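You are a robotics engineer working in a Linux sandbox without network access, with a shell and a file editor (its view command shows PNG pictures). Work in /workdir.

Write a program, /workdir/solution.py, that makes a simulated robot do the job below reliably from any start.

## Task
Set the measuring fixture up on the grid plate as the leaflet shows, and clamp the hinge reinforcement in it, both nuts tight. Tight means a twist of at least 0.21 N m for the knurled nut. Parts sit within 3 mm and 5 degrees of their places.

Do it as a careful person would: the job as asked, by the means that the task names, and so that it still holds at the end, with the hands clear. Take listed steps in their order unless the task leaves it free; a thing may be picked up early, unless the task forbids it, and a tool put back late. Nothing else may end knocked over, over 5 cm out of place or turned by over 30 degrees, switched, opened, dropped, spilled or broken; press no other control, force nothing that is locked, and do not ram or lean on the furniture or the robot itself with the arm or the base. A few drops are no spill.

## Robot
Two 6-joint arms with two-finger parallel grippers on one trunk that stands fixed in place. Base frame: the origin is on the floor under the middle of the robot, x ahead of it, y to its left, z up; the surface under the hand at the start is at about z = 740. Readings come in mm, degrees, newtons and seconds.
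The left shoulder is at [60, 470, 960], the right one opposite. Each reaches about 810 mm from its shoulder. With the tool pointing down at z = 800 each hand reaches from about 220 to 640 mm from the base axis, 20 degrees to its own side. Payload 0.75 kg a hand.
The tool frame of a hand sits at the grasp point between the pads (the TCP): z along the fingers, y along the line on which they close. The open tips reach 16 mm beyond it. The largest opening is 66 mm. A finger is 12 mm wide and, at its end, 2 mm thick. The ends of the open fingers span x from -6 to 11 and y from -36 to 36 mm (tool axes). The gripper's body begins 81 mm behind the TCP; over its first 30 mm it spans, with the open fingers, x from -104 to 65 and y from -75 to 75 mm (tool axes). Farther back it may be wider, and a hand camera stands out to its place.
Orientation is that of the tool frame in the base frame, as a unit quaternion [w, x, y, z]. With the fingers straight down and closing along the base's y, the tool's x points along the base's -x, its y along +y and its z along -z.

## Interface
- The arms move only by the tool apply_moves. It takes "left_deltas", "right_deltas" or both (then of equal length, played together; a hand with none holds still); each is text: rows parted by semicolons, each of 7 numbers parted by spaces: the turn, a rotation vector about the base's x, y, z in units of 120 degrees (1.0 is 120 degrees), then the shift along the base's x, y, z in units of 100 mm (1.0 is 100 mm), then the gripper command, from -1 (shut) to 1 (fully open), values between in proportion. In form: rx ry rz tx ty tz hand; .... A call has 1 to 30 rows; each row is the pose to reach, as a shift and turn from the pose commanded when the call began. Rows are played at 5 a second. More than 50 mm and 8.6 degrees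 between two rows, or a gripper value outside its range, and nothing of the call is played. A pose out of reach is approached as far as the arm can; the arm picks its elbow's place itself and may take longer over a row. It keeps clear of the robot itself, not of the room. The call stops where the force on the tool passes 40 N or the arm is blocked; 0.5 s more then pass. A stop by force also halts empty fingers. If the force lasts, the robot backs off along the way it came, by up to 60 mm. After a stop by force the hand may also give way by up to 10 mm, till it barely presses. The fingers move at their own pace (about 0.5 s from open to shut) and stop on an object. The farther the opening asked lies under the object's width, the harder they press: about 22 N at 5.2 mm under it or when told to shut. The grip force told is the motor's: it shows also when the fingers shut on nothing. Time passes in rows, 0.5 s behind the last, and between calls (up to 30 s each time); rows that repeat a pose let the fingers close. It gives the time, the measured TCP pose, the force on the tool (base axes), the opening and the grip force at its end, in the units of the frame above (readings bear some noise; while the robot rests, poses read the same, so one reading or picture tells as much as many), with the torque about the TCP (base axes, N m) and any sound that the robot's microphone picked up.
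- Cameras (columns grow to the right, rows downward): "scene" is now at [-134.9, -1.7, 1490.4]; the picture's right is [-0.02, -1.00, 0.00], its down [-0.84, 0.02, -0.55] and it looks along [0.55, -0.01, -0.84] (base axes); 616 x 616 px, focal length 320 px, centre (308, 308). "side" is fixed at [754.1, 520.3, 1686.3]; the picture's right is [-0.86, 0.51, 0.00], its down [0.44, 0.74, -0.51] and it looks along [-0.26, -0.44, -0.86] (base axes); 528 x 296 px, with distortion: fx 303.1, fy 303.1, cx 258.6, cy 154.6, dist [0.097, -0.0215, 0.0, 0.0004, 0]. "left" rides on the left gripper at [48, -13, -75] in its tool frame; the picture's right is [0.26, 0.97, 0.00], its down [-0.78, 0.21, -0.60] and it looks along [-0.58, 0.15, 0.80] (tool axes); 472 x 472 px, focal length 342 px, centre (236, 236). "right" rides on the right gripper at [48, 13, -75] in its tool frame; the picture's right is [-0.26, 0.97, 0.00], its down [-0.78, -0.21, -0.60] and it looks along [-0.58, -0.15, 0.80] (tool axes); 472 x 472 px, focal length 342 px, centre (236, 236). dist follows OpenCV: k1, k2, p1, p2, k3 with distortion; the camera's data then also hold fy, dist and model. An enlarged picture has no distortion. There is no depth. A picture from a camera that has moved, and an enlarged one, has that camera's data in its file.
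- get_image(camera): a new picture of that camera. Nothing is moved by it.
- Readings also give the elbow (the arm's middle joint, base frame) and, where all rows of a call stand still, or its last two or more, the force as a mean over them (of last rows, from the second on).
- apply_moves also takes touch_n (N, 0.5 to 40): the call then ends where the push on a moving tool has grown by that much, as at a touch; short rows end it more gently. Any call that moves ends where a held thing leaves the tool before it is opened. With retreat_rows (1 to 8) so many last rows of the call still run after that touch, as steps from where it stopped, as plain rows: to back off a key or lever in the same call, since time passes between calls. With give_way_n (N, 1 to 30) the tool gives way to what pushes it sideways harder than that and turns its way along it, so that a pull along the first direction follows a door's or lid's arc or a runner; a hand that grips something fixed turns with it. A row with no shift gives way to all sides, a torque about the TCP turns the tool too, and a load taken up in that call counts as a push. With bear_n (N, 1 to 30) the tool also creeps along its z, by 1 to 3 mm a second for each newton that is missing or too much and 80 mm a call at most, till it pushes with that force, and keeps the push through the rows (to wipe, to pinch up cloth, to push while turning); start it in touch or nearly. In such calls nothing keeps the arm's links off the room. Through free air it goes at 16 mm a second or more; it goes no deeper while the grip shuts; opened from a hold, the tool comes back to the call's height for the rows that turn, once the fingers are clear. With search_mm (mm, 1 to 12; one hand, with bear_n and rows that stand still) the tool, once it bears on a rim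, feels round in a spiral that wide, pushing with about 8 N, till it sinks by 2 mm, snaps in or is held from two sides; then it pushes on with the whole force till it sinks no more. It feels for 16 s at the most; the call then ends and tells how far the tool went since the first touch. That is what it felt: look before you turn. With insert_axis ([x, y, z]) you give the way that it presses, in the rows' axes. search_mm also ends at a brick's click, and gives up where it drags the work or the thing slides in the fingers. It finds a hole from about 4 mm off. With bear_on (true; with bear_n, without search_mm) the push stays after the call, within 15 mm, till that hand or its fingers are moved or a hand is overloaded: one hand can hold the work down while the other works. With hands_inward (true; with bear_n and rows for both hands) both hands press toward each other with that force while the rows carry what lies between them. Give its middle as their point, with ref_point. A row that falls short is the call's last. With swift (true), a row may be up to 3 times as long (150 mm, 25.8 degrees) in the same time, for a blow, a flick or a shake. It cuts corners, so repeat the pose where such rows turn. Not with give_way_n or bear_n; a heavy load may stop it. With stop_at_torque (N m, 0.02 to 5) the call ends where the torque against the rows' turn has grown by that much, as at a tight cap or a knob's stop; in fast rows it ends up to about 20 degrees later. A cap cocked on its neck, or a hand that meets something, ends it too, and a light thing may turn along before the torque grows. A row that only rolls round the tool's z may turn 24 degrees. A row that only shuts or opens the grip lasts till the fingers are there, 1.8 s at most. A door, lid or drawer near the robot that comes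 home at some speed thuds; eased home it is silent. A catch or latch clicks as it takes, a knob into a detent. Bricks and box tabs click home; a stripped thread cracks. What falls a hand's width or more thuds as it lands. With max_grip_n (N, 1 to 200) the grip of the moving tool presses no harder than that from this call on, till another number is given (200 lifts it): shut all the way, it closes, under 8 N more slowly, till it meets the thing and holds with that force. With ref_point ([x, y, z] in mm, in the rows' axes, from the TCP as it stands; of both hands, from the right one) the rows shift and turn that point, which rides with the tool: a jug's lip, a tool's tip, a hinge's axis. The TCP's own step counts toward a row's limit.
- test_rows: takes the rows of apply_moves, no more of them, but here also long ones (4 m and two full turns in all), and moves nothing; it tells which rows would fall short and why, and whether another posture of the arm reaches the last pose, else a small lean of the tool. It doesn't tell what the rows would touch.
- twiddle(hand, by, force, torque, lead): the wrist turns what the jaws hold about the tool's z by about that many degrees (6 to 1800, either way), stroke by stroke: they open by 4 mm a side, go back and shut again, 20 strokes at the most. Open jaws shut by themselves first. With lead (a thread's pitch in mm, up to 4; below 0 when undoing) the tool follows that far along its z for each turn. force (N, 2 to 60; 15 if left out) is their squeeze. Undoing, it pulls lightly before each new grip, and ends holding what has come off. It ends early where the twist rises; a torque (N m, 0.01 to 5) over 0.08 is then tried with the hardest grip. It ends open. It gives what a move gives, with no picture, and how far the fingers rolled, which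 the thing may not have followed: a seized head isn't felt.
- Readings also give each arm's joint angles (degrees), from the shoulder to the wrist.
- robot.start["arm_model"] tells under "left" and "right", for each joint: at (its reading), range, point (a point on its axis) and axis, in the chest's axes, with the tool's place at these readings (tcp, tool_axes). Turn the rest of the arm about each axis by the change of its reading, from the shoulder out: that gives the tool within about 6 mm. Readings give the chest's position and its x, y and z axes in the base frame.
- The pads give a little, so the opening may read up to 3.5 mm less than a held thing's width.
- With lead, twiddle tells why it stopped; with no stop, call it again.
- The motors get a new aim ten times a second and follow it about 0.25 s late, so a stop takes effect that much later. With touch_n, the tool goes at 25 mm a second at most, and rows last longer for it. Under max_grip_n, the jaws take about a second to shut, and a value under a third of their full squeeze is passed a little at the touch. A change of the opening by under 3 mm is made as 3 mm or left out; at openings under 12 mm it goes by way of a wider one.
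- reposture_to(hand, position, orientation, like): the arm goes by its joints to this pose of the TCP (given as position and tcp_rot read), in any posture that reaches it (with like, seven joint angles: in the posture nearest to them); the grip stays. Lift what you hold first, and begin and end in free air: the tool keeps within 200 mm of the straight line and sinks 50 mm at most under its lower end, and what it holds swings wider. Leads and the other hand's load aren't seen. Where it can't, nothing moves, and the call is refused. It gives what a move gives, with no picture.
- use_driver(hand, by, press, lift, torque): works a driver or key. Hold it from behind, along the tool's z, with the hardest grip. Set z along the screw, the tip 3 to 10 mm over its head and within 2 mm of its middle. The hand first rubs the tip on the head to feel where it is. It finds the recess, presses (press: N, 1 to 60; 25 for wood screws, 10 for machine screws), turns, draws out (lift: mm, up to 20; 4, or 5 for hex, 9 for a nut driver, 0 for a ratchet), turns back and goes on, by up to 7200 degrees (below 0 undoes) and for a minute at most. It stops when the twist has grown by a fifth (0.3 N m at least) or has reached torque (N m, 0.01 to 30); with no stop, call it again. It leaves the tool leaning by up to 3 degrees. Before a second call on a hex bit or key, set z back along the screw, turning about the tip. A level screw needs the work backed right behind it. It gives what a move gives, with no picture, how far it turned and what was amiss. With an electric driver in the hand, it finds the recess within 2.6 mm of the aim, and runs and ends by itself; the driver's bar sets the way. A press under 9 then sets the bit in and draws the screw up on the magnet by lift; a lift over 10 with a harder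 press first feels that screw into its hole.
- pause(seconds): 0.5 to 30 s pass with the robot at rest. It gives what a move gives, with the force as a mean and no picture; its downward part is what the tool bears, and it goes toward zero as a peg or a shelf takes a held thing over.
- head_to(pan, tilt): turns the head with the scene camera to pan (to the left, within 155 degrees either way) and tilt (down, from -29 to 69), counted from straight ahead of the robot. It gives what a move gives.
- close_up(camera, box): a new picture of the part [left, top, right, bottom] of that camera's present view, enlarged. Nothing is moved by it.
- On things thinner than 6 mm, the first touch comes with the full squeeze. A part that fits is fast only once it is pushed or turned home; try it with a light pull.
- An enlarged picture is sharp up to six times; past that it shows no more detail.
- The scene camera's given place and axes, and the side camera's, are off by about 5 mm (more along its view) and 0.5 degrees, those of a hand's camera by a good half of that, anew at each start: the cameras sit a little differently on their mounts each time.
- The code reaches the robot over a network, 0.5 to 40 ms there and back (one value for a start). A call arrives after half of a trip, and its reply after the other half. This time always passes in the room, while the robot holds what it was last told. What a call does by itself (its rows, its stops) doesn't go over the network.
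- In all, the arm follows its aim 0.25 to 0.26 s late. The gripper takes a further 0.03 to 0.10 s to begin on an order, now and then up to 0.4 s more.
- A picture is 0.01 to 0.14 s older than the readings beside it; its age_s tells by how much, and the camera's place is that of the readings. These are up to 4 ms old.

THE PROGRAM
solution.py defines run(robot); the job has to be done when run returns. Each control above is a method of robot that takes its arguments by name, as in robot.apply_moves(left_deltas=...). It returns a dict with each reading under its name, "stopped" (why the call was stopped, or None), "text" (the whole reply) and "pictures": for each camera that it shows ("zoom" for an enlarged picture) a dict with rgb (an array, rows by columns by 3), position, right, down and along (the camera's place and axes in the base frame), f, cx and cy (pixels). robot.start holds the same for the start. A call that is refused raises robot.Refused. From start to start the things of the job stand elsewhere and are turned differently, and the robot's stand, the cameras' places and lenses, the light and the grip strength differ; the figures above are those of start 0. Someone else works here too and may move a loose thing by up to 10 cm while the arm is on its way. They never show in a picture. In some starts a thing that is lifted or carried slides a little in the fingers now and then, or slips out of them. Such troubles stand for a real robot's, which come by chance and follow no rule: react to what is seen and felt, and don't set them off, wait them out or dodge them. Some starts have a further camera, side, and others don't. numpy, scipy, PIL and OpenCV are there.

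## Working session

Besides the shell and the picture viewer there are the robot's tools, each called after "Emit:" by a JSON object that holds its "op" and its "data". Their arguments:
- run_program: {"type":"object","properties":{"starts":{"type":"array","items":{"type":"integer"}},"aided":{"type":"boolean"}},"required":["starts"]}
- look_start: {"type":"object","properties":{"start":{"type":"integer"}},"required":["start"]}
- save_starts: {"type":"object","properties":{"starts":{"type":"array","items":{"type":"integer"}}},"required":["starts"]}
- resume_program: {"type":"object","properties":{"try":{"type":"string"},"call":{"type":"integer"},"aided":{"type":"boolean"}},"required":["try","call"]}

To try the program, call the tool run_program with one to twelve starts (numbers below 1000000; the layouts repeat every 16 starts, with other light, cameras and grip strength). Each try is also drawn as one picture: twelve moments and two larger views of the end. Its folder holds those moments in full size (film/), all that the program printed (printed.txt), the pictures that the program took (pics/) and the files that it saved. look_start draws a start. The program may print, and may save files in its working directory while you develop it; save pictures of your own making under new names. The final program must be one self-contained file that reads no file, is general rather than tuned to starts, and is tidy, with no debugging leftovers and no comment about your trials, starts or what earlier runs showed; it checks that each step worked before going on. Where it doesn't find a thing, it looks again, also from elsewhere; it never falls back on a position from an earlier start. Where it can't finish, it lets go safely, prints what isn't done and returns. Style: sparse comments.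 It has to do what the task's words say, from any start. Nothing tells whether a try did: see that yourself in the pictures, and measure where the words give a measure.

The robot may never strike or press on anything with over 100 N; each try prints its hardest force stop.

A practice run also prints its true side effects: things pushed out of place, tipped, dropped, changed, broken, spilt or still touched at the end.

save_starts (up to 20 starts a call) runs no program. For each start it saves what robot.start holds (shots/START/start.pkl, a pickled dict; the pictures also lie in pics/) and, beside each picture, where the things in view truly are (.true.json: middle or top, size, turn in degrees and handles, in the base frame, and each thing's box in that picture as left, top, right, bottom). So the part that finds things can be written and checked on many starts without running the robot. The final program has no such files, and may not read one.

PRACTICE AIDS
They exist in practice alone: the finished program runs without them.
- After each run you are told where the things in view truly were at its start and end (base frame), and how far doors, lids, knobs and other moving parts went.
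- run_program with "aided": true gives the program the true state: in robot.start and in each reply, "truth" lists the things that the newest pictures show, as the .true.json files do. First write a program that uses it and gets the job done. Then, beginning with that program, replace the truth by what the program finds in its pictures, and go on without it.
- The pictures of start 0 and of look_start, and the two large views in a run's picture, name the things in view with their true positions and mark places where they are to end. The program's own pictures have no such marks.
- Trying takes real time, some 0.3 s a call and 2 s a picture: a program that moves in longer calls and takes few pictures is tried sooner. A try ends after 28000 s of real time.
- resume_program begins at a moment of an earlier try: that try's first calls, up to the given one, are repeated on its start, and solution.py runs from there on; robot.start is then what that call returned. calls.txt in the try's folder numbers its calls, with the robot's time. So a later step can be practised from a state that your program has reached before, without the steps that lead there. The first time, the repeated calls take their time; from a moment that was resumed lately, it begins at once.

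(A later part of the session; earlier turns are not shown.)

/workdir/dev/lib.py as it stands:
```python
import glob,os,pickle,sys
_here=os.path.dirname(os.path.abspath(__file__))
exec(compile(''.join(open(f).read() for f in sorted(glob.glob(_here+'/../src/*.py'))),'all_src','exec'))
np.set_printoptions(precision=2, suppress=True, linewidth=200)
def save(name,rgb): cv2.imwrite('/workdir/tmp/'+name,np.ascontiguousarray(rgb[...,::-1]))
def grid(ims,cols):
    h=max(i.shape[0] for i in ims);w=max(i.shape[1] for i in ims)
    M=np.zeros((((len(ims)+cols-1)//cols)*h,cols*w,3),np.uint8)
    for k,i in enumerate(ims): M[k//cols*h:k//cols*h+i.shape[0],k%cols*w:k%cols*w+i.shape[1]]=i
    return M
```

```bash
cd /workdir; cat dev/base0.py; cat solution.py | tail -80; cat dev/cal5.py; cat dev/meas1.py
```

```text
import numpy as np, pickle, time, os
from scipy.spatial.transform import Rotation as Rot
np.set_printoptions(precision=2, suppress=True, linewidth=200)
SIDE = {'left': 1.0, 'right': -1.0}
def rx(a): c,s=np.cos(a),np.sin(a); return np.array([[1,0,0],[0,c,-s],[0,s,c]])
def ry(a): c,s=np.cos(a),np.sin(a); return np.array([[c,0,s],[0,1,0],[-s,0,c]])
def rz(a): c,s=np.cos(a),np.sin(a); return np.array([[c,-s,0],[s,c,0],[0,0,1]])
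def quat(q): return Rot.from_quat([q[1],q[2],q[3],q[0]]).as_matrix()
def toquat(R): q=Rot.from_matrix(R).as_quat(); return [float(q[3]),float(q[0]),float(q[1]),float(q[2])]
def logR(R): return Rot.from_matrix(R).as_rotvec()
def expR(v): return Rot.from_rotvec(v).as_matrix()
DOWN=np.diag([-1.,1,-1])
def tool(az,tilt,roll=0): return rz(np.radians(az))@ry(-np.radians(tilt))@DOWN@rz(np.radians(roll))
def azim(h,p): return np.degrees(np.arctan2(p[1]-470*SIDE[h],p[0]-60))
class Rec:
    def __init__(s,robot):
        s.r=robot; s.last=robot.start; s.log=[]; s.grip={'left':1.,'right':1.}
        s.cmd={h:s.meas(h) for h in SIDE}
        s.log.append(('start',{},robot.start,0,None))
    def meas(s,h): return np.array(s.last[h+'_position']),quat(s.last[h+'_tcp_rot'])
    def call(s,name,**kw):
        t=time.time(); r=getattr(s.r,name)(**kw)
        if 'left_position' in r: s.last=r
        rr=dict(r); 
        s.log.append((name,kw,rr,time.time()-t,dict(s.cmd)))
        return r
    def rows(s,h,poses,grip=None):
        p0,R0=s.cmd[h]; out=[]
        for k,(p,R) in enumerate(poses):
            g=s.grip[h] if grip is None else grip
            out.append(' '.join('%.6f'%v for v in [*(logR(R@R0.T)/np.radians(120)),*((p-p0)/100),g]))
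        return '; '.join(out)
    def path(s,h,poses,grip=None,**kw):
        t=s.rows(h,poses,grip)
        if grip is not None: s.grip[h]=grip
        s.cmd[h]=poses[-1]
        r=s.call('apply_moves',**{h+'_deltas':t},**kw)
        if r['stopped']: print('STOP',r['text'])
        return r
    def line(s,h,p,R,step=35,ang=7,hold=0):
        p0,R0=s.cmd[h]; p=np.array(p,float); v=logR(R@R0.T)
        n=int(max(1,np.ceil(np.linalg.norm(p-p0)/step),np.ceil(np.degrees(np.linalg.norm(v))/ang)))
        return [(p0+(p-p0)*k/n,expR(v*k/n)@R0) for k in range(1,n+1)]+[(p,R)]*hold
    def go(s,h,p,R,grip=None,step=35,ang=7,hold=0,**kw):
        P=s.line(h,p,R,step,ang,hold)
        for k in range(0,len(P),30): r=s.path(h,P[k:k+30],grip,**kw)
        return r
    def save(s,f='log.pkl'): pickle.dump(s.log,open(f,'wb'))
    R2=R1@ry(q[1]); p3=p1+R2@[59.55,0,300]
    R3=R2@ry(q[2]-np.pi/2); R4=R3@rx(-s*q[3]); p5=p3+R3@[300,0,0]
    R5=R4@ry(q[4]); R6=R5@rx(-s*q[5]); p=p5+R5@[199.744,0,0]
    R=R6@np.array([[0,0,1],[0,1,0],[-1,0,0.]])
    if frames: return p,R,[p1,p1,p3,p3,p5,p5],[-s*R1[:,2],R1[:,1],R2[:,1],-s*R3[:,0],R4[:,1],-s*R5[:,0]]
    return p,R
def joints(h,r):
    q0=np.delete(np.array(r[h+'_joint angles']),2)
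    p=np.array(r[h+'_position']);R=quat(r[h+'_tcp_rot']);e=np.array(r[h+'_elbow'])
    def f(q):
        a,A,P,_=fk(h,q,True)
        return np.r_[(q-q0)/.03,(a-p)/.1,np.degrees(logR(A@R.T))/.04,(P[2]-e)/.1]
    s=least_squares(f,q0); return s.x,s.fun
def grav(h,q):
    p,R,P,A=fk(h,q,True)
    ms=[(0.79,P[1]+(P[2]-P[1])*.73,1),(0.32,P[2]+(P[4]-P[2])*.35,2),(0.41,P[2]+(P[4]-P[2])*.84,3),(0.115,P[4]+R[:,2]*47,4),(0.42,P[4]+R[:,2]*95-R[:,0]*34,5),(0.17,P[4]+R[:,2]*150,5)]
    return np.array([sum(np.cross(c-P[j],[0,0,-9.81*m])@A[j] for m,c,k in ms if k>=j)/1000 for j in range(6)])
def ik(h,p,R):
    s=SIDE[h]; w=np.asarray(p)-199.744*R[:,2]-[60,470*s,960]
    az=np.arctan2(w[1],w[0]); r=np.hypot(w[0],w[1]); d=np.hypot(r,w[2]); a=np.hypot(59.55,300); b=300.
    c=(d*d-a*a-b*b)/(2*a*b)
    if abs(c)>1: return None
    e=np.arccos(c); k=np.arctan2(59.55,300)
    q2=np.arctan2(r,w[2])-np.arctan2(b*np.sin(e),a+b*np.cos(e))-k; q3=e+k
    M=(rz(az)@ry(q2+q3-np.pi/2)).T@R@np.array([[0,0,-1],[0,1,0],[1,0,0.]])
    q5=np.arccos(np.clip(M[0,0],-1,1)); q4=np.arctan2(M[1,0],-M[2,0]); q6=np.arctan2(M[0,1],M[0,2])
    return np.degrees([-s*az,q2,q3,-s*q4,q5,-s*q6])
CAMP={h:np.array([48.,-12.6*SIDE[h],-74.6]) for h in SIDE}
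def camrot(h):
    s=SIDE[h]; R=np.array([[0.2561*s,-0.776,-0.5764],[0.9666,0.206*s,0.1524*s],[0,-0.5962,0.8028]]); u,_,v=np.linalg.svd(R); return u@v
CAMR={h:camrot(h) for h in SIDE}
def look(h,target,dist,az,el,flip=False):
    a=np.array([np.cos(np.radians(el))*np.cos(np.radians(az)),np.cos(np.radians(el))*np.sin(np.radians(az)),-np.sin(np.radians(el))])
    r=np.cross([0,0,1.],a); r/=np.linalg.norm(r)
    if flip: r=-r
    Rc=np.column_stack([r,np.cross(a,r),a]); R=Rc@CAMR[h].T
    return np.asarray(target)-a*dist-R@CAMP[h],R
class J(Rec):
    def sync(s,h,q):
        p,R=fk(h,q); r=s.call('reposture_to',hand=h,position=[float(x) for x in p],orientation=toquat(R),like=[float(x) for x in np.insert(q,2,0)])
        s.cmd[h]=(p,R); s.qc=getattr(s,'qc',{}); s.qc[h]=np.array(q,float); return r
    def goq(s,h,q,hold=0,grip=None,**kw):
        q0=s.qc[h]; q=np.array(q,float); n=1
        while True:
            P=[fk(h,q0+(q-q0)*k/n) for k in range(n+1)]
            if all(np.linalg.norm(a[0]-b[0])<42 and np.degrees(np.linalg.norm(logR(a[1]@b[1].T)))<7.5 for a,b in zip(P,P[1:])) and abs(q-q0).max()/n<10: break
            n+=1
        P=P[1:]+[P[-1]]*hold
        for k in range(0,len(P),30): r=s.path(h,P[k:k+30],grip,**kw)
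        s.qc[h]=q; return r
    def zoom(s,h,X,mag):
        p,R=s.meas(h); Y=(R@CAMR[h]).T@(np.array(X)-p-R@CAMP[h]); u=236+341.6*Y[:2]/Y[2]; w=236/mag
        u=np.clip(u,w,472-w)
        return s.call('close_up',camera=h,box=[float(u[0]-w),float(u[1]-w),float(u[0]+w),float(u[1]+w)])
def run(robot):
    b=J(robot); rng=np.random.default_rng(1)
    park={h:ik(h,[300,400*SIDE[h],1000],tool(0,0)) for h in SIDE}
    for h in SIDE: b.sync(h,park[h])
    b.call('close_up',camera='scene',box=[240,200,380,300])
    def view(h,name,X,dist,daz,el,mag):
        p,R=look(h,X,dist,azim(h,X)+daz,el); q=ik(h,p,R)
        if q is None or q[2]<48 or q[4]<8 or p[2]<835: print('skip',name,p,q); return
        b.goq(h,q,hold=2); r=b.zoom(h,X,mag); b.log.append(('view',(h,name,X),r,0,b.last))
    for h in SIDE:
        sg=SIDE[h]
        for (x,y,z,daz,tilt,roll) in [(430,120,900,0,10,0),(400,150,920,25,30,0),(420,60,930,-20,30,0),(480,150,900,0,10,-60),(380,0,950,0,10,50),(500,200,880,0,25,-40),(350,100,980,0,0,0)]:
            p=np.array([x,y*sg,z]); b.goq(h,ik(h,p,tool(azim(h,p)+daz*sg,tilt,roll*-sg*-1)),hold=2); b.call('get_image',camera=h)
        if h=='left':
            T=[('gold',[688,270,762],280,0,20,4),('gold',[688,270,780],330,0,40,6),('blue',[542,159,772],290,-10,20,4),('pad',[413,14,750],290,0,20,6),('pad',[413,14,750],230,0,55,6),('pin',[376,129,757],290,0,20,6),('sphere',[278,139,776],260,25,25,4),('studL',[610,56,800],300,0,15,3),('studL',[610,56,825],300,0,15,6),('hole',[508,55,760],240,0,45,6),('rack',[590,260,760],300,0,45,2),('rack2',[455,260,760],300,0,45,2)]
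        else:
            T=[('black',[392,-200,761],290,0,22,5),('black',[392,-200,780],230,0,55,6),('white',[283,-97,771],260,0,25,4),('white',[283,-97,800],200,0,55,6),('nut',[484,-372,748],290,0,22,6),('nut',[484,-372,748],230,0,60,6),('finger',[463,-251,745],230,0,60,4),('finger',[463,-251,745],290,0,22,5),('studR',[610,-95,810],300,0,15,3),('studR',[610,-95,845],300,0,15,6),('hinge',[580,-472,755],250,0,55,1.5),('hinge',[580,-472,755],300,0,22,2),('hinge',[580,-472,755],300,45,25,2),('hinge',[580,-472,755],300,-45,25,2),('hinge',[580,-402,765],250,0,50,4),('hinge',[580,-542,745],250,0,50,4),('hinge',[580,-472,750],250,0,50,4)]
        for t in T: view(h,*t)
        b.goq(h,park[h])
    b.goq('right',ik('right',[330,-330,960],tool(55,35)))
    for name,q,g in [('g1',tool(-35,0),1),('g2',tool(-35,0,90),1),('g3',tool(-35,0,90),-1),('g4',tool(-35,0,180),-1),('g5',tool(-35,0,-90),1),('g6',tool(-35,0,0),-1)]:
        X=np.array([450,170,920.]); qq=ik('left',X,q); qq[5]=np.clip(qq[5],-170,170)
        b.goq('left',qq,hold=3,grip=g); r=b.zoom('right',X+[0,0,70],2.2); b.log.append(('view',('right',name,X),r,0,b.last))
        r=b.zoom('right',X+[0,0,20],5); b.log.append(('view',('right',name,X),r,0,b.last))
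        if name in('g1','g6'): b.call('get_image',camera='left')
    b.save()
from lib import *
import time
L=pickle.load(open('/workdir/runs/005_start0/log.pkl','rb'))
z=View([r['pictures']['zoom'] for n,k,r,t,c in L if n=='close_up'][0])
t=time.time()
pl,s=match_grid(z,np.array([530,0,760.]),np.arange(-12,13,1),300,31); print(pl.p,pl.yaw,s,time.time()-t)
cal=Calibration(pl)
for n,k,r,t,c in L:
    if n=='apply_moves': last=r
    if n=='get_image':
        h=k['camera']; v=View(r['pictures'][h]); q=read_joints(last,h); v.pose=cal.tool(h,q)*cal.mount(h)
        t=time.time(); g=sight_plate(v,cal.plate,41,True)
        if g is None or g.sum()<9: print('none'); continue
        cal.add(h,q,v,g); print(h,g.sum(),cal.solve()[-1].round(1),round(time.time()-t,2),end='; ')
print(cal.solve(),cal.values,cal.plate.p,cal.plate.yaw)
p0=z.pose; g=sight_plate(z,cal.plate,31,True); print(g.sum(),z.pose.p-p0.p,turn_of(z.pose.R@p0.R.T))
V=[]
for n,k,r,t,c in L:
    if n=='view':
        v=View(r['pictures']['zoom']); v.pose=cal.tool(k[0],read_joints(c,k[0]))*cal.mount(k[0]); v.name=k[1]; v.X=np.array(k[2],float); v.tools={h:cal.tool(h,read_joints(c,h)) for h in SIDE}; V.append(v)
pickle.dump((cal,V,z),open('/workdir/tmp/cal5.pkl','wb'))
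from lib import *
cal,V,z=pickle.load(open('/workdir/tmp/cal5.pkl','rb'))
def rect(v,o,ex,ey,w,h,s=8,step=5,gam=.7):
    xs=np.arange(w[0]*s,w[1]*s)/s; ys=np.arange(h[1]*s,h[0]*s,-1)/s
    P=o+xs[None,:,None]*ex+ys[:,None,None]*ey
    im=sample(v.rgb,v.project(P)); im=(255*(im/255.)**gam).astype(np.uint8).copy()
    for x in range(int(np.ceil(w[0]/step))*step,int(w[1]),step):
        c=int((x-w[0])*s); im[::4,c]=(255,255,0); cv2.putText(im,str(x),(c+1,im.shape[0]-3),0,.33,(255,0,0),1)
    for y in range(int(np.ceil(h[0]/step))*step,int(h[1]),step):
        r=min(int((h[1]-y)*s),im.shape[0]-1); im[r,::4]=(255,255,0); cv2.putText(im,str(y),(0,r-2),0,.33,(255,0,0),1)
    return im
def side(v,X,w,h,s=8,step=5):
    d=np.r_[X[:2]-v.pose.p[:2],0]; d/=norm(d); return rect(v,np.r_[X[:2],0],np.cross(d,UP),UP,w,h,s,step)
def top(v,X,zz,w,h,s=8,yaw=0,step=5): return rect(v,np.r_[X[:2],zz],rz(yaw)@[0,-1,0],rz(yaw)@[1,0,0],w,h,s,step)
if __name__=='__main__':
    P=cal.plate
    ims=[side(V[1],np.array([542,159.]),(-18,18),(735,810)),side(V[3],V[3].X,(-18,18),(735,810)),side(V[4],P(GRID[3,1]),(-18,18),(790,865)),side(V[12],P(GRID[3,4]),(-18,18),(790,865)),side(V[0],V[0].X,(-18,18),(735,810))]
    a=grid(ims,5)
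    ims=[top(V[5],P(GRID[1,1]),760,(-18,18),(-18,18)),top(V[0],V[0].X,784,(-18,18),(-18,18)),top(V[8],V[8].X,782,(-18,18),(-18,18)),top(V[9],V[9].X,802,(-18,18),(-18,18)),top(V[10],V[10].X,756,(-18,18),(-18,18)),side(V[2],V[2].X,(-18,18),(735,771)),top(V[2],V[2].X,760,(-18,18),(-18,18)),side(V[10],V[10].X,(-18,18),(730,766))]
    save('a.png',np.vstack([a,grid(ims,5)]))
```

View /workdir/start0/pics/000_scene.png

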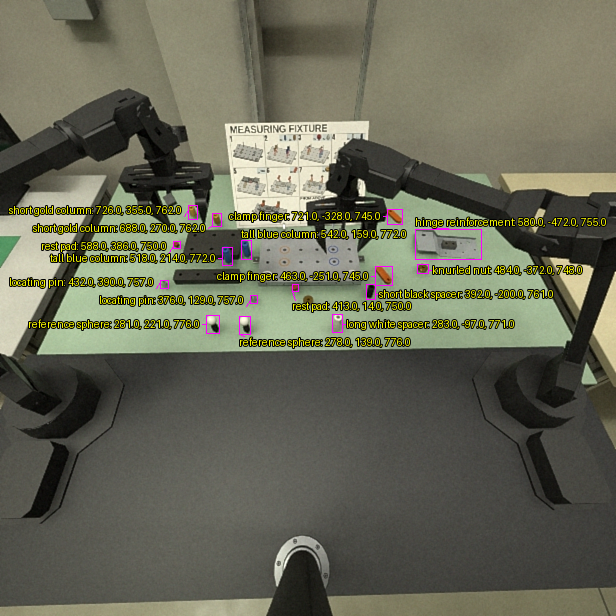

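```bash
cd /workdir; ls shots/0 shots/0/pics; python3 - <<'E'
import json,glob,numpy as np
for k in range(16):
    T={}
    for f in glob.glob(f'shots/{k}/pics/*.true.json'):
        d=json.load(open(f))
        L=d if isinstance(d,list) else d.get('things',d)
        for t in L: T[(t['name'],tuple(t.get('centre',t.get('middle',[0]))))]=t
    if k==0: print(list(T.values())[0])
    print(k,' | '.join('%s %d,%d,%d%s'%(n[0].replace('the ','')[:14],*n[1],' T%d'%t['tilt'] if t.get('tilt',0)>10 else '') for n,t in sorted(T.items())))
E
```

```text
shots/0:
pics
start.pkl

shots/0/pics:
000_left.json
000_left.png
000_left.true.json
000_right.json
000_right.png
000_right.true.json
000_scene.json
000_scene.png
000_scene.true.json
000_side.json
000_side.png
000_side.true.json
{'name': 'short gold column', 'centre': [726.0, 355.0, 762.0], 'size': [22.0, 22.0, 44.0], 'yaw': 174.0, 'tilt': 0, 'foot_top_z': [740.0, 784.0], 'box': [254, 310, 267, 336]}
0 clamp finger 463,-251,745 | clamp finger 721,-328,745 | hinge reinforc 580,-472,755 | knurled nut 484,-372,748 | locating pin 376,129,757 | locating pin 432,390,757 | long white spa 283,-97,771 | reference sphe 278,139,776 | reference sphe 281,221,776 | rest pad 413,14,750 | rest pad 588,386,750 | short black sp 392,-200,761 | short gold col 688,270,762 | short gold col 726,355,762 | tall blue colu 518,214,772 | tall blue colu 542,159,772
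1 clamp finger 364,-87,745 | clamp finger 394,-171,745 | hinge reinforc 626,-122,755 | knurled nut 476,-244,748 | locating pin 401,444,757 | locating pin 514,607,757 | long white spa 641,49,771 | reference sphe 697,263,776 | reference sphe 710,316,776 | rest pad 358,186,750 | rest pad 395,191,750 | short black sp 381,87,761 | short gold col 260,504,762 | short gold col 508,438,762 | tall blue colu 690,478,772 | tall blue colu 738,509,772
2 clamp finger 403,-167,745 | clamp finger 436,-343,745 | hinge reinforc 617,-255,755 | knurled nut 350,-22,748 | locating pin 452,515,749 T90 | locating pin 568,233,757 | long white spa 499,-387,771 | reference sphe 547,301,751 T85 | reference sphe 748,288,776 | rest pad 349,371,750 | rest pad 353,412,750 | short black sp 551,-125,761 | short gold col 360,295,762 | short gold col 749,346,762 | tall blue colu 308,222,772 | tall blue colu 324,155,772
3 clamp finger 463,-472,745 | clamp finger 483,-333,745 | hinge reinforc 677,-470,755 | knurled nut 321,-85,748 | locating pin 679,129,757 | locating pin 697,175,757 | long white spa 322,-170,771 | reference sphe 271,12,776 | reference sphe 677,-38,776 | rest pad 398,344,750 | rest pad 668,283,750 | short black sp 430,-269,761 | short gold col 388,56,762 | short gold col 519,376,762 | tall blue colu 409,150,772 | tall blue colu 653,367,772
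4 clamp finger 357,-278,745 | clamp finger 563,-380,745 | hinge reinforc 716,-296,755 | knurled nut 328,-412,748 | locating pin 422,358,757 | locating pin 648,164,757 | long white spa 699,107,771 | reference sphe 275,457,776 | reference sphe 363,448,776 | rest pad 512,519,750 | rest pad 689,399,750 | short black sp 546,-200,761 | short gold col 285,149,762 | short gold col 350,186,762 | tall blue colu 470,571,772 | tall blue colu 513,324,751 T90
5 clamp finger 287,-128,745 | clamp finger 502,-298,745 | hinge reinforc 630,-307,755 | knurled nut 680,-501,748 | locating pin 503,372,757 | locating pin 656,122,757 | long white spa 294,-313,771 | reference sphe 375,82,776 | reference sphe 632,377,776 | rest pad 504,182,750 | rest pad 719,328,750 | short black sp 487,-381,761 | short gold col 418,409,762 | short gold col 523,318,762 | tall blue colu 400,251,772 | tall blue colu 703,171,772
6 clamp finger 337,-18,745 | clamp finger 524,-381,745 | hinge reinforc 659,-259,755 | knurled nut 350,85,748 | locating pin 372,303,757 | locating pin 502,426,757 | long white spa 683,-108,771 | reference sphe 454,552,776 | reference sphe 463,230,776 | rest pad 358,352,750 | rest pad 678,211,750 | short black sp 305,-225,761 | short gold col 333,437,762 | short gold col 512,262,762 | tall blue colu 393,452,772 | tall blue colu 706,260,772
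7 clamp finger 351,-269,745 | clamp finger 421,-498,745 | hinge reinforc 621,-490,755 | knurled nut 606,-318,748 | locating pin 404,155,757 | locating pin 408,-77,757 | long white spa 401,-335,771 | reference sphe 306,209,776 | reference sphe 682,-97,776 | rest pad 400,323,750 | rest pad 701,249,750 | short black sp 485,-617,761 | short gold col 369,-181,762 | short gold col 583,333,762 | tall blue colu 326,-40,772 | tall blue colu 556,70,772
8 clamp finger 318,-137,745 | clamp finger 330,-25,745 | hinge reinforc 598,-294,755 | knurled nut 401,-341,748 | locating pin 369,74,757 | locating pin 417,187,757 | long white spa 231,-236,771 | reference sphe 536,439,776 | reference sphe 719,361,776 | rest pad 397,-16,750 | rest pad 439,231,750 | short black sp 552,-103,761 | short gold col 354,161,762 | short gold col 398,275,762 | tall blue colu 434,505,772 | tall blue colu 715,310,772
9 clamp finger 338,-475,745 | clamp finger 372,-425,745 | hinge reinforc 705,-381,755 | knurled nut 269,-170,748 | locating pin 479,145,757 | locating pin 670,70,757 | long white spa 554,-323,771 | reference sphe 517,251,776 | reference sphe 619,396,751 T85 | rest pad 566,421,750 | rest pad 696,294,750 | short black sp 337,-156,761 | short gold col 266,361,762 | short gold col 410,152,762 | tall blue colu 366,246,772 | tall blue colu 785,306,772
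10 clamp finger 376,-233,745 | clamp finger 488,-268,745 | hinge reinforc 733,-243,755 | knurled nut 478,-115,748 | locating pin 358,277,757 | locating pin 484,533,757 | long white spa 554,-290,771 | reference sphe 547,514,776 | reference sphe 732,369,776 | rest pad 497,487,750 | rest pad 679,478,750 | short black sp 341,-45,761 | short gold col 393,181,762 | short gold col 681,177,762 | tall blue colu 281,367,772 | tall blue colu 676,213,751 T90
11 clamp finger 466,-498,745 | clamp finger 633,-439,745 | hinge reinforc 735,-505,755 | knurled nut 591,-355,748 | locating pin 401,75,757 | locating pin 414,189,757 | long white spa 541,-394,771 | reference sphe 394,-44,776 | reference sphe 683,76,776 | rest pad 364,194,750 | rest pad 499,134,750 | short black sp 495,-603,761 | short gold col 514,274,762 | short gold col 671,314,762 | tall blue colu 346,61,772 | tall blue colu 667,-153,751 T90
12 clamp finger 314,-235,745 | clamp finger 561,-444,745 | hinge reinforc 631,-261,755 | knurled nut 485,-302,748 | locating pin 363,46,757 | locating pin 423,152,757 | long white spa 430,-310,771 | reference sphe 394,343,776 | reference sphe 670,115,776 | rest pad 397,391,750 | rest pad 497,268,750 | short black sp 371,-186,761 | short gold col 371,108,751 T90 | short gold col 742,401,762 | tall blue colu 267,183,772 | tall blue colu 576,433,772
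13 clamp finger 284,-81,745 | clamp finger 533,-189,745 | hinge reinforc 634,-326,755 | knurled nut 509,-434,748 | locating pin 358,202,749 T90 | locating pin 701,401,757 | long white spa 353,30,771 | reference sphe 516,508,776 | reference sphe 565,497,776 | rest pad 449,243,750 | rest pad 658,193,750 | short black sp 418,-138,761 | short gold col 331,342,762 | short gold col 520,416,762 | tall blue colu 471,512,772 | tall blue colu 499,252,751 T90
14 clamp finger 445,-381,745 | clamp finger 542,-347,745 | hinge reinforc 671,-448,755 | knurled nut 303,-139,748 | locating pin 506,-5,766 | locating pin 626,363,757 | long white spa 401,-126,771 | reference sphe 403,294,776 | reference sphe 760,218,776 | rest pad 395,-170,750 T180 | rest pad 482,368,750 | short black sp 628,-284,761 | short gold col 370,-23,762 | short gold col 389,71,762 | tall blue colu 637,98,772 | tall blue colu 737,171,772
15 clamp finger 325,-280,745 | clamp finger 460,-344,745 | hinge reinforc 669,-484,755 | knurled nut 670,-299,748 | locating pin 350,-29,757 | locating pin 389,105,757 | long white spa 344,-156,771 | reference sphe 312,258,776 | reference sphe 478,43,776 | rest pad 584,57,750 | rest pad 676,204,750 | short black sp 333,-564,761 | short gold col 289,102,762 | short gold col 378,15,762 | tall blue colu 503,314,772 | tall blue colu 620,310,772
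```

```bash
cd /workdir; python3 - <<'E'
import pickle
s=pickle.load(open('shots/0/start.pkl','rb'))
for j in s['arm_model']['left']['joints'] if isinstance(s['arm_model']['left'],dict) and 'joints' in s['arm_model']['left'] else [s['arm_model']['left']]: print(j)
print(s.keys())
import numpy as np
for k in range(16):
    s=pickle.load(open(f'shots/{k}/start.pkl','rb'))
    print(k,s['chest position'],np.round(s['chest axes'],3)[0],s['head pan, tilt'],np.round(s['left_position']),np.round(s['right_position']),list(s['pictures']),s['pictures']['scene']['rgb'].shape,round(s['pictures']['scene']['f']),np.round(s['pictures']['scene']['position']),s['pictures']['left']['rgb'].shape,round(s['pictures']['left']['f']))
E
cat dev/an5.py | head -60; cat dev/sheet.py
```

```text
{'at': [40.08, 5.31, 0.0, 82.8, -0.05, 92.57, 39.96], 'range': [[-175.0, 175.0], [-104.0, 70.0], [0.0, 0.0], [2.0, 178.0], [-175.0, 175.0], [-105.0, 126.0], [-175.0, 175.0]], 'point': [[60.0, 470.0, -48.1], [60.0, 470.0, 0.0], [60.0, 470.0, 0.0], [126.6, 413.9, 293.2], [279.6, 285.2, 299.8], [356.0, 220.9, 303.1], [355.1, 221.8, 198.4]], 'axis': [[0.0, 0.0, -1.0], [0.6439, 0.7651, 0.0], [0.0, 0.0, 0.0], [0.6439, 0.7651, 0.0], [-0.7647, 0.6435, -0.033], [0.6438, 0.7652, 0.0008], [0.0086, -0.0083, 0.9999]], 'slides': [False, False, False, False, False, False, False], 'tcp': [354.4, 222.5, 103.4], 'tool_axes': [[-1.0, 0.0012, 0.0078], [0.0012, 1.0, 0.0082], [-0.0078, 0.0083, -0.9999]]}
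dict_keys(['stopped', 'text', 't', 'left_position', 'left_tcp_rot', 'left_wrist_force', 'left_moment', 'left_finger_gap', 'left_grasp_force', 'left_joint angles', 'left_elbow', 'right_position', 'right_tcp_rot', 'right_wrist_force', 'right_moment', 'right_finger_gap', 'right_grasp_force', 'right_joint angles', 'right_elbow', 'chest position', 'chest axes', 'head pan, tilt', 'pictures', 'arm_model'])
0 [0.1, -0.2, 960.0] [1. 0. 0.] [-1.3, 56.8] [ 354.  223. 1063.] [342. -92. 995.] ['scene', 'right', 'left', 'side'] (616, 616, 3) 320 [-135.   -2. 1490.] (472, 472, 3) 342
1 [-0.0, -0.1, 959.9] [1. 0. 0.] [15.0, 54.1] [ 418.  364. 1019.] [349. -56. 994.] ['scene', 'right', 'left', 'side'] (616, 616, 3) 296 [-134.   19. 1494.] (472, 472, 3) 342
2 [-0.1, 0.0, 960.1] [1. 0. 0.] [4.1, 46.0] [ 335.  252. 1087.] [352. -37. 995.] ['scene', 'right', 'left', 'side'] (616, 616, 3) 278 [-124.    6. 1505.] (472, 472, 3) 342
3 [0.1, 0.0, 959.9] [1. 0. 0.] [-2.5, 53.4] [ 329.  132. 1038.] [ 333. -119.  995.] ['scene', 'right', 'left', 'side'] (616, 616, 3) 244 [-131.   -3. 1495.] (472, 472, 3) 342
4 [-0.1, -0.1, 960.1] [1. 0. 0.] [2.4, 57.2] [ 344.  299. 1044.] [ 289.  -28. 1058.] ['scene', 'right', 'left', 'side'] (616, 616, 3) 306 [-135.    3. 1490.] (472, 472, 3) 342
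5 [0.0, 0.1, 960.0] [1. 0. 0.] [1.2, 56.9] [ 356.  220. 1054.] [342. -91. 995.] ['scene', 'right', 'left', 'side'] (616, 616, 3) 265 [-135.    2. 1490.] (472, 472, 3) 342
6 [-0.0, 0.2, 959.8] [1. 0. 0.] [5.0, 50.1] [ 292.  202. 1105.] [ 287.  -44. 1060.] ['scene', 'right', 'left', 'side'] (616, 616, 3) 250 [-128.    7. 1499.] (472, 472, 3) 342
7 [-0.2, -0.1, 959.9] [1. 0. 0.] [-5.4, 44.4] [ 274.   95. 1066.] [ 274.  -96. 1058.] ['scene', 'right', 'left', 'side'] (616, 616, 3) 292 [-123.   -8. 1507.] (472, 472, 3) 342
8 [-0.1, -0.1, 960.1] [1. 0. 0.] [9.6, 45.2] [ 315.  276. 1113.] [349. -56. 994.] ['scene', 'right', 'left', 'side'] (616, 616, 3) 246 [-124.   14. 1506.] (472, 472, 3) 342
9 [-0.1, -0.2, 960.0] [1. 0. 0.] [-4.3, 55.9] [ 323.  266. 1122.] [ 344.  -82. 1022.] ['scene', 'right', 'left', 'side'] (616, 616, 3) 320 [-134.   -6. 1492.] (472, 472, 3) 342
10 [-0.1, 0.0, 960.0] [1. 0. 0.] [12.8, 57.9] [ 346.  308. 1021.] [350. -57. 994.] ['scene', 'right', 'left', 'side'] (616, 616, 3) 235 [-138.   16. 1489.] (472, 472, 3) 342
11 [-0.1, -0.0, 960.0] [1. 0. 0.] [-12.4, 49.5] [348.  68. 995.] [ 371. -256. 1054.] ['scene', 'right', 'left', 'side'] (616, 616, 3) 281 [-129.  -17. 1500.] (472, 472, 3) 342
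12 [-0.1, 0.1, 960.0] [1. 0. 0.] [1.0, 51.0] [ 363.  208. 1045.] [ 286.  -46. 1040.] ['scene', 'right', 'left', 'side'] (616, 616, 3) 276 [-1.290e+02  1.000e+00  1.498e+03] (472, 472, 3) 342
13 [0.1, 0.1, 959.9] [1. 0. 0.] [2.7, 57.8] [ 328.  260. 1115.] [ 287.  -41. 1045.] ['scene', 'right', 'left', 'side'] (616, 616, 3) 269 [-136.    3. 1489.] (472, 472, 3) 342
14 [-0.0, 0.1, 959.9] [1. 0. 0.] [0.6, 59.7] [ 409.  265. 1042.] [341. -96. 995.] ['scene', 'right', 'left', 'side'] (616, 616, 3) 300 [-1.380e+02  1.000e+00  1.487e+03] (472, 472, 3) 342
15 [0.2, -0.0, 960.0] [1. 0. 0.] [-10.4, 58.1] [378. 180. 996.] [ 376. -182.  995.] ['scene', 'right', 'left', 'side'] (616, 616, 3) 261 [-138.  -13. 1489.] (472, 472, 3) 342
import sys; sys.path.insert(0,'dev')
from kin0 import *
L=pickle.load(open(sys.argv[1]+'/log.pkl','rb'))
h=sys.argv[2]
for n,k,r,t,c in L:
    if n in('fr','fr2') and k[0]==h:
        q=joints(h,r)[0]; g=grav(h,q)
        res=k[1]-q-k[2]*np.array([.22,.56+.088*g[1],.55,.3,.36,.3])-g*[0,-.198,-.1,-1,-.5,0]
        p,R=fk(h,q); p2,R2=fk(h,q+res)
        print(n.ljust(3),r['t'],k[2],res,p2-p,np.degrees(logR(R2@R.T)))
import sys,pickle,cv2,numpy as np
L=pickle.load(open(sys.argv[1]+'/log.pkl','rb'))
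V=[(k,r['pictures']['zoom']['rgb']) for n,k,r,t,c in L if n=='view']
a,b=int(sys.argv[2]),int(sys.argv[3]); V=V[a:b]; cols=4
M=np.zeros((((len(V)+cols-1)//cols)*472,cols*472,3),np.uint8)
for i,(k,im) in enumerate(V):
    im=np.ascontiguousarray(im[::-1,::-1]); im=(255*(im/255.)**.75).astype(np.uint8); cv2.putText(im,f'{i+a} {k[1]}',(5,20),0,.7,(255,255,0),2)
    M[i//cols*472:i//cols*472+472,i%cols*472:i%cols*472+472]=im
cv2.imwrite(sys.argv[4],M[...,::-1]); print(len(V))
```

```bash
cd /workdir; python3 dev/an5.py runs/004_start3 left | head -70; python3 - <<'E'
import pickle
L=pickle.load(open('/workdir/runs/005_start0/log.pkl','rb'))
print(L[1][2]['text']); print(L[4][2]['text']); print(L[3][2]['text']); print(L[3][2]['pictures']['zoom']['rgb'].shape, L[3][2].keys())
E
```

```text
fr  5.7 [ 1 -1 -1  1 -1 -1] [-0.1   0.09 -0.2   0.25  0.12 -0.11] [0.64 0.11 0.29] [-0.18  0.04  0.12]
fr  6.6 [-1  1  1 -1  1  1] [-0.02  0.14 -0.17  0.33 -0.12 -0.28] [ 1.18 -0.84 -0.11] [-0.24 -0.1  -0.1 ]
fr  7.3 [ 1  1 -1 -1  1  1] [ 0.09  0.03 -0.17  0.15  0.15 -0.01] [ 0.42 -0.95  0.49] [-0.11  0.01  0.01]
fr2 8.8 [ 1  1 -1 -1  1  1] [-0.04 -0.07 -0.01  0.34 -0.03 -0.06] [ 0.07 -0.67  0.4 ] [-0.29 -0.08  0.15]
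fr  12.6 [ 1 -1 -1 -1  1 -1] [ 0.1   0.02 -0.1  -0.14 -0.05  0.49] [ 0.23 -0.72  0.5 ] [-0.08 -0.08  0.32]
fr  13.6 [-1  1  1  1 -1  1] [-0.05  0.08 -0.14  0.01  0.17 -0.22] [ 0.33  0.23 -0.06] [ 0.1   0.04 -0.17]
fr  14.5 [ 1 -1 -1  1 -1 -1] [-0.02 -0.11  0.02 -0.16  0.1   0.18] [0.02 0.73 0.61] [ 0.08 -0.02  0.12]
fr2 16.0 [ 1 -1 -1  1 -1 -1] [-0.03 -0.03  0.31 -0.22  0.15  0.26] [-1.03  1.77 -2.08] [0.35 0.31 0.18]
fr  19.2 [ 1 -1  1 -1 -1  1] [-0.11 -0.2   0.04 -0.01  0.11 -0.05] [-0.57  0.82  0.89] [ 0.04 -0.04  0.08]
fr  19.9 [-1  1 -1  1  1 -1] [-0.12  0.1  -0.28  0.16  0.24 -0.04] [0.66 0.55 0.64] [-0.11  0.07  0.19]
fr  20.6 [-1  1 -1 -1 -1  1] [ 0.11  0.06 -0.21 -0.2   0.3   0.26] [ 0.33 -0.17  0.57] [0.1  0.1  0.09]
fr2 22.1 [-1  1 -1 -1 -1  1] [ 0.19 -0.11 -0.03 -0.05  0.49  0.23] [-1.21 -0.93  0.29] [-0.01  0.3   0.1 ]
fr  25.6 [ 1 -1 -1 -1 -1  1] [ 0.02 -0.23  0.32 -0.08 -0.21 -0.03] [-0.83  0.41  0.18] [ 0.07 -0.14 -0.03]
fr  26.5 [-1  1  1  1  1 -1] [-0.06 -0.05  0.09  0.01 -0.1  -0.03] [0.11 0.54 0.02] [-0.01 -0.07  0.06]
fr  27.2 [ 1  1 -1  1  1 -1] [-0.12  0.1  -0.19 -0.14  0.3  -0.14] [ 0.31  1.06 -0.1 ] [ 0.17  0.11 -0.16]
fr2 28.7 [ 1  1 -1  1  1 -1] [-0.17 -0.19  0.19 -0.32 -0.18  0.09] [0.46 2.4  0.28] [ 0.25 -0.22  0.2 ]
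fr  31.3 [ 1  1 -1  1  1  1] [-0.13  0.26 -0.26 -0.12  0.14 -0.11] [ 1.2   1.11 -0.94] [ 0.17  0.06 -0.02]
fr  32.0 [-1 -1  1 -1 -1 -1] [ 0.08 -0.05 -0.01 -0.04  0.07 -0.08] [-0.36 -0.47  0.48] [ 0.04 -0.01 -0.17]
fr  32.8 [ 1 -1  1  1 -1 -1] [-0.07 -0.06  0.13  0.05 -0.13  0.11] [ 0.1   0.43 -0.15] [-0.08 -0.02  0.19]
fr2 34.3 [ 1 -1  1  1 -1 -1] [-0.17  0.11 -0.08 -0.04 -0.01  0.12] [ 1.09  1.3  -0.56] [0.03 0.01 0.28]
fr  36.9 [ 1 -1  1 -1  1  1] [ 0.16 -0.23 -0.11 -0.08  0.35  0.16] [-0.43 -0.17  1.47] [ 0.06 -0.06  0.05]
fr  37.6 [-1  1 -1  1 -1 -1] [ 0.02  0.17 -0.37  0.17  0.44 -0.03] [ 0.45 -0.4   0.83] [-0.03  0.24  0.12]
fr  38.3 [-1  1 -1  1  1 -1] [ 0.14  0.02 -0.15 -0.15  0.2   0.46] [ 0.22 -0.28  0.68] [ 0.04 -0.02  0.27]
fr2 39.8 [-1  1 -1  1  1 -1] [ 0.25 -0.02 -0.06 -0.32  0.16  0.6 ] [-0.12 -0.28  0.43] [ 0.16 -0.03  0.22]
fr  41.6 [-1 -1 -1  1  1 -1] [-0.09 -0.19 -0.16  0.06  0.19 -0.17] [0.32 0.29 1.97] [-0.1  -0.13 -0.06]
fr  42.4 [ 1  1  1 -1 -1  1] [ 0.06 -0.03  0.07 -0.1   0.03 -0.09] [-0.45  0.15 -0.19] [ 0.13  0.02 -0.19]
fr  43.1 [ 1  1  1 -1 -1  1] [-0.01  0.1  -0.02  0.06 -0.05  0.15] [ 0.16 -0.21 -0.5 ] [-0.06  0.04  0.18]
fr2 44.6 [ 1  1  1 -1 -1  1] [-0.11 -0.08 -0.14  0.22  0.12  0.05] [ 0.34 -0.15  1.04] [-0.22  0.    0.28]
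fr  47.1 [ 1  1  1 -1  1  1] [ 0.12  0.08 -0.07 -0.14  0.01  0.16] [ 0.2  -0.5  -0.28] [ 0.13 -0.01 -0.  ]
fr  48.1 [-1 -1 -1  1 -1 -1] [ 0.16 -0.24  0.42 -0.26 -0.15  0.38] [-1.47 -0.34 -0.16] [ 0.2  -0.01  0.13]
fr  48.9 [-1 -1  1  1 -1 -1] [ 0.07 -0.2   0.07  0.06  0.19 -0.13] [-1.   -0.66  1.13] [-0.02  0.06 -0.19]
fr2 50.4 [-1 -1  1  1 -1 -1] [ 0.08 -0.05 -0.11 -0.09  0.29 -0.  ] [-0.48 -0.34  0.79] [ 0.1   0.12 -0.12]
fr  53.6 [ 1 -1  1 -1  1 -1] [ 0.05 -0.19 -0.03 -0.12  0.06  0.37] [-0.01 -0.08  1.55] [-0.05 -0.13  0.26]
fr  54.5 [-1  1 -1  1 -1  1] [ 0.07 -0.07  0.17 -0.25 -0.12  0.05] [-0.3   0.47 -0.43] [ 0.17 -0.15 -0.09]
fr  55.4 [ 1 -1 -1  1  1 -1] [ 0.03  0.11 -0.45 -0.25  0.36  0.19] [ 0.93 -0.34  1.27] [ 0.16 -0.07  0.01]
fr2 56.9 [ 1 -1 -1  1  1 -1] [-0.03  0.15 -0.31 -0.29  0.25  0.22] [1.12 0.3  0.24] [ 0.23 -0.04  0.1 ]
t: 1.5
left_position: [300.5, 398.8, 994.8]
left_tcp_rot: [-0.012, 0.0, 1.0, 0.003]
left_wrist_force: [12.6, -3.9, 3.4]
left_moment: [0.05, 0.35, 0.08]
left_finger_gap: 65.9
left_grasp_force: 0.1
left_joint angles: [16.5, -18.0, 0.0, 121.3, 0.0, 78.1, 16.4]
left_elbow: [26.3, 479.9, 1264.0]
right_position: [342.1, -91.7, 994.8]
right_tcp_rot: [-0.003, -0.001, 1.0, -0.006]
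right_wrist_force: [1.3, 0.4, 1.1]
right_moment: [-0.09, 0.12, 0.02]
right_finger_gap: 65.9
right_grasp_force: 0.1
right_joint angles: [53.3, 23.7, 0.0, 69.4, -0.1, 87.7, 53.1]
right_elbow: [165.1, -330.1, 1210.8]
chest position: [0.1, -0.2, 960.0]
chest axes: [[1.0, 0.0, 0.0], [0.0, 1.0, 0.0], [0.0, 0.0, 1.0]]
head pan, tilt: [-1.3, 56.8]
t: 6.1
left_position: [427.3, 123.4, 895.9]
left_tcp_rot: [0.072, 0.365, 0.928, -0.028]
left_wrist_force: [-9.4, 9.3, 1.9]
left_mean force: [-10.76, 10.19, 0.33]
left_moment: [0.26, 0.34, 0.09]
left_finger_gap: 65.9
left_grasp_force: 0.1
left_joint angles: [43.4, 27.9, 0.0, 82.4, 0.0, 60.9, 0.3]
left_elbow: [199.9, 337.2, 1196.9]
right_position: [300.0, -399.9, 994.5]
right_tcp_rot: [-0.01, 0.0, 1.0, -0.003]
right_wrist_force: [9.7, 4.8, 3.7]
right_mean force: [9.7, 4.27, 3.14]
right_moment: [-0.18, 0.33, -0.02]
right_finger_gap: 65.9
right_grasp_force: 0.0
right_joint angles: [16.3, -18.2, 0.0, 121.6, 0.1, 78.0, 16.2]
right_elbow: [24.0, -480.0, 1264.0]
left joints allow a turn about the tool's z of: [170.0, -170.0]
chest position: [0.1, -0.2, 960.0]
chest axes: [[1.0, 0.0, 0.0], [0.0, 1.0, 0.0], [0.0, 0.0, 1.0]]
head pan, tilt: [-1.3, 56.8]
4.40 times; it has an f, cx and cy of its own
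(616, 616, 3) dict_keys(['stopped', 'text', '4.40 times; it has an f, cx and cy of its own', 'pictures'])
```

```bash
cd /workdir; python3 - <<'E'
import cv2,numpy as np
ims=[]
for k in range(16):
    im=cv2.imread(f'shots/{k}/pics/000_scene.png'); ims.append(cv2.resize(im[120:420,60:556],None,fx=.8,fy=.8,interpolation=cv2.INTER_AREA))
M=np.vstack([np.hstack(ims[i*4:i*4+4]) for i in range(4)]); cv2.imwrite('tmp/a.png',M)
E
```

```text
(no output)
```

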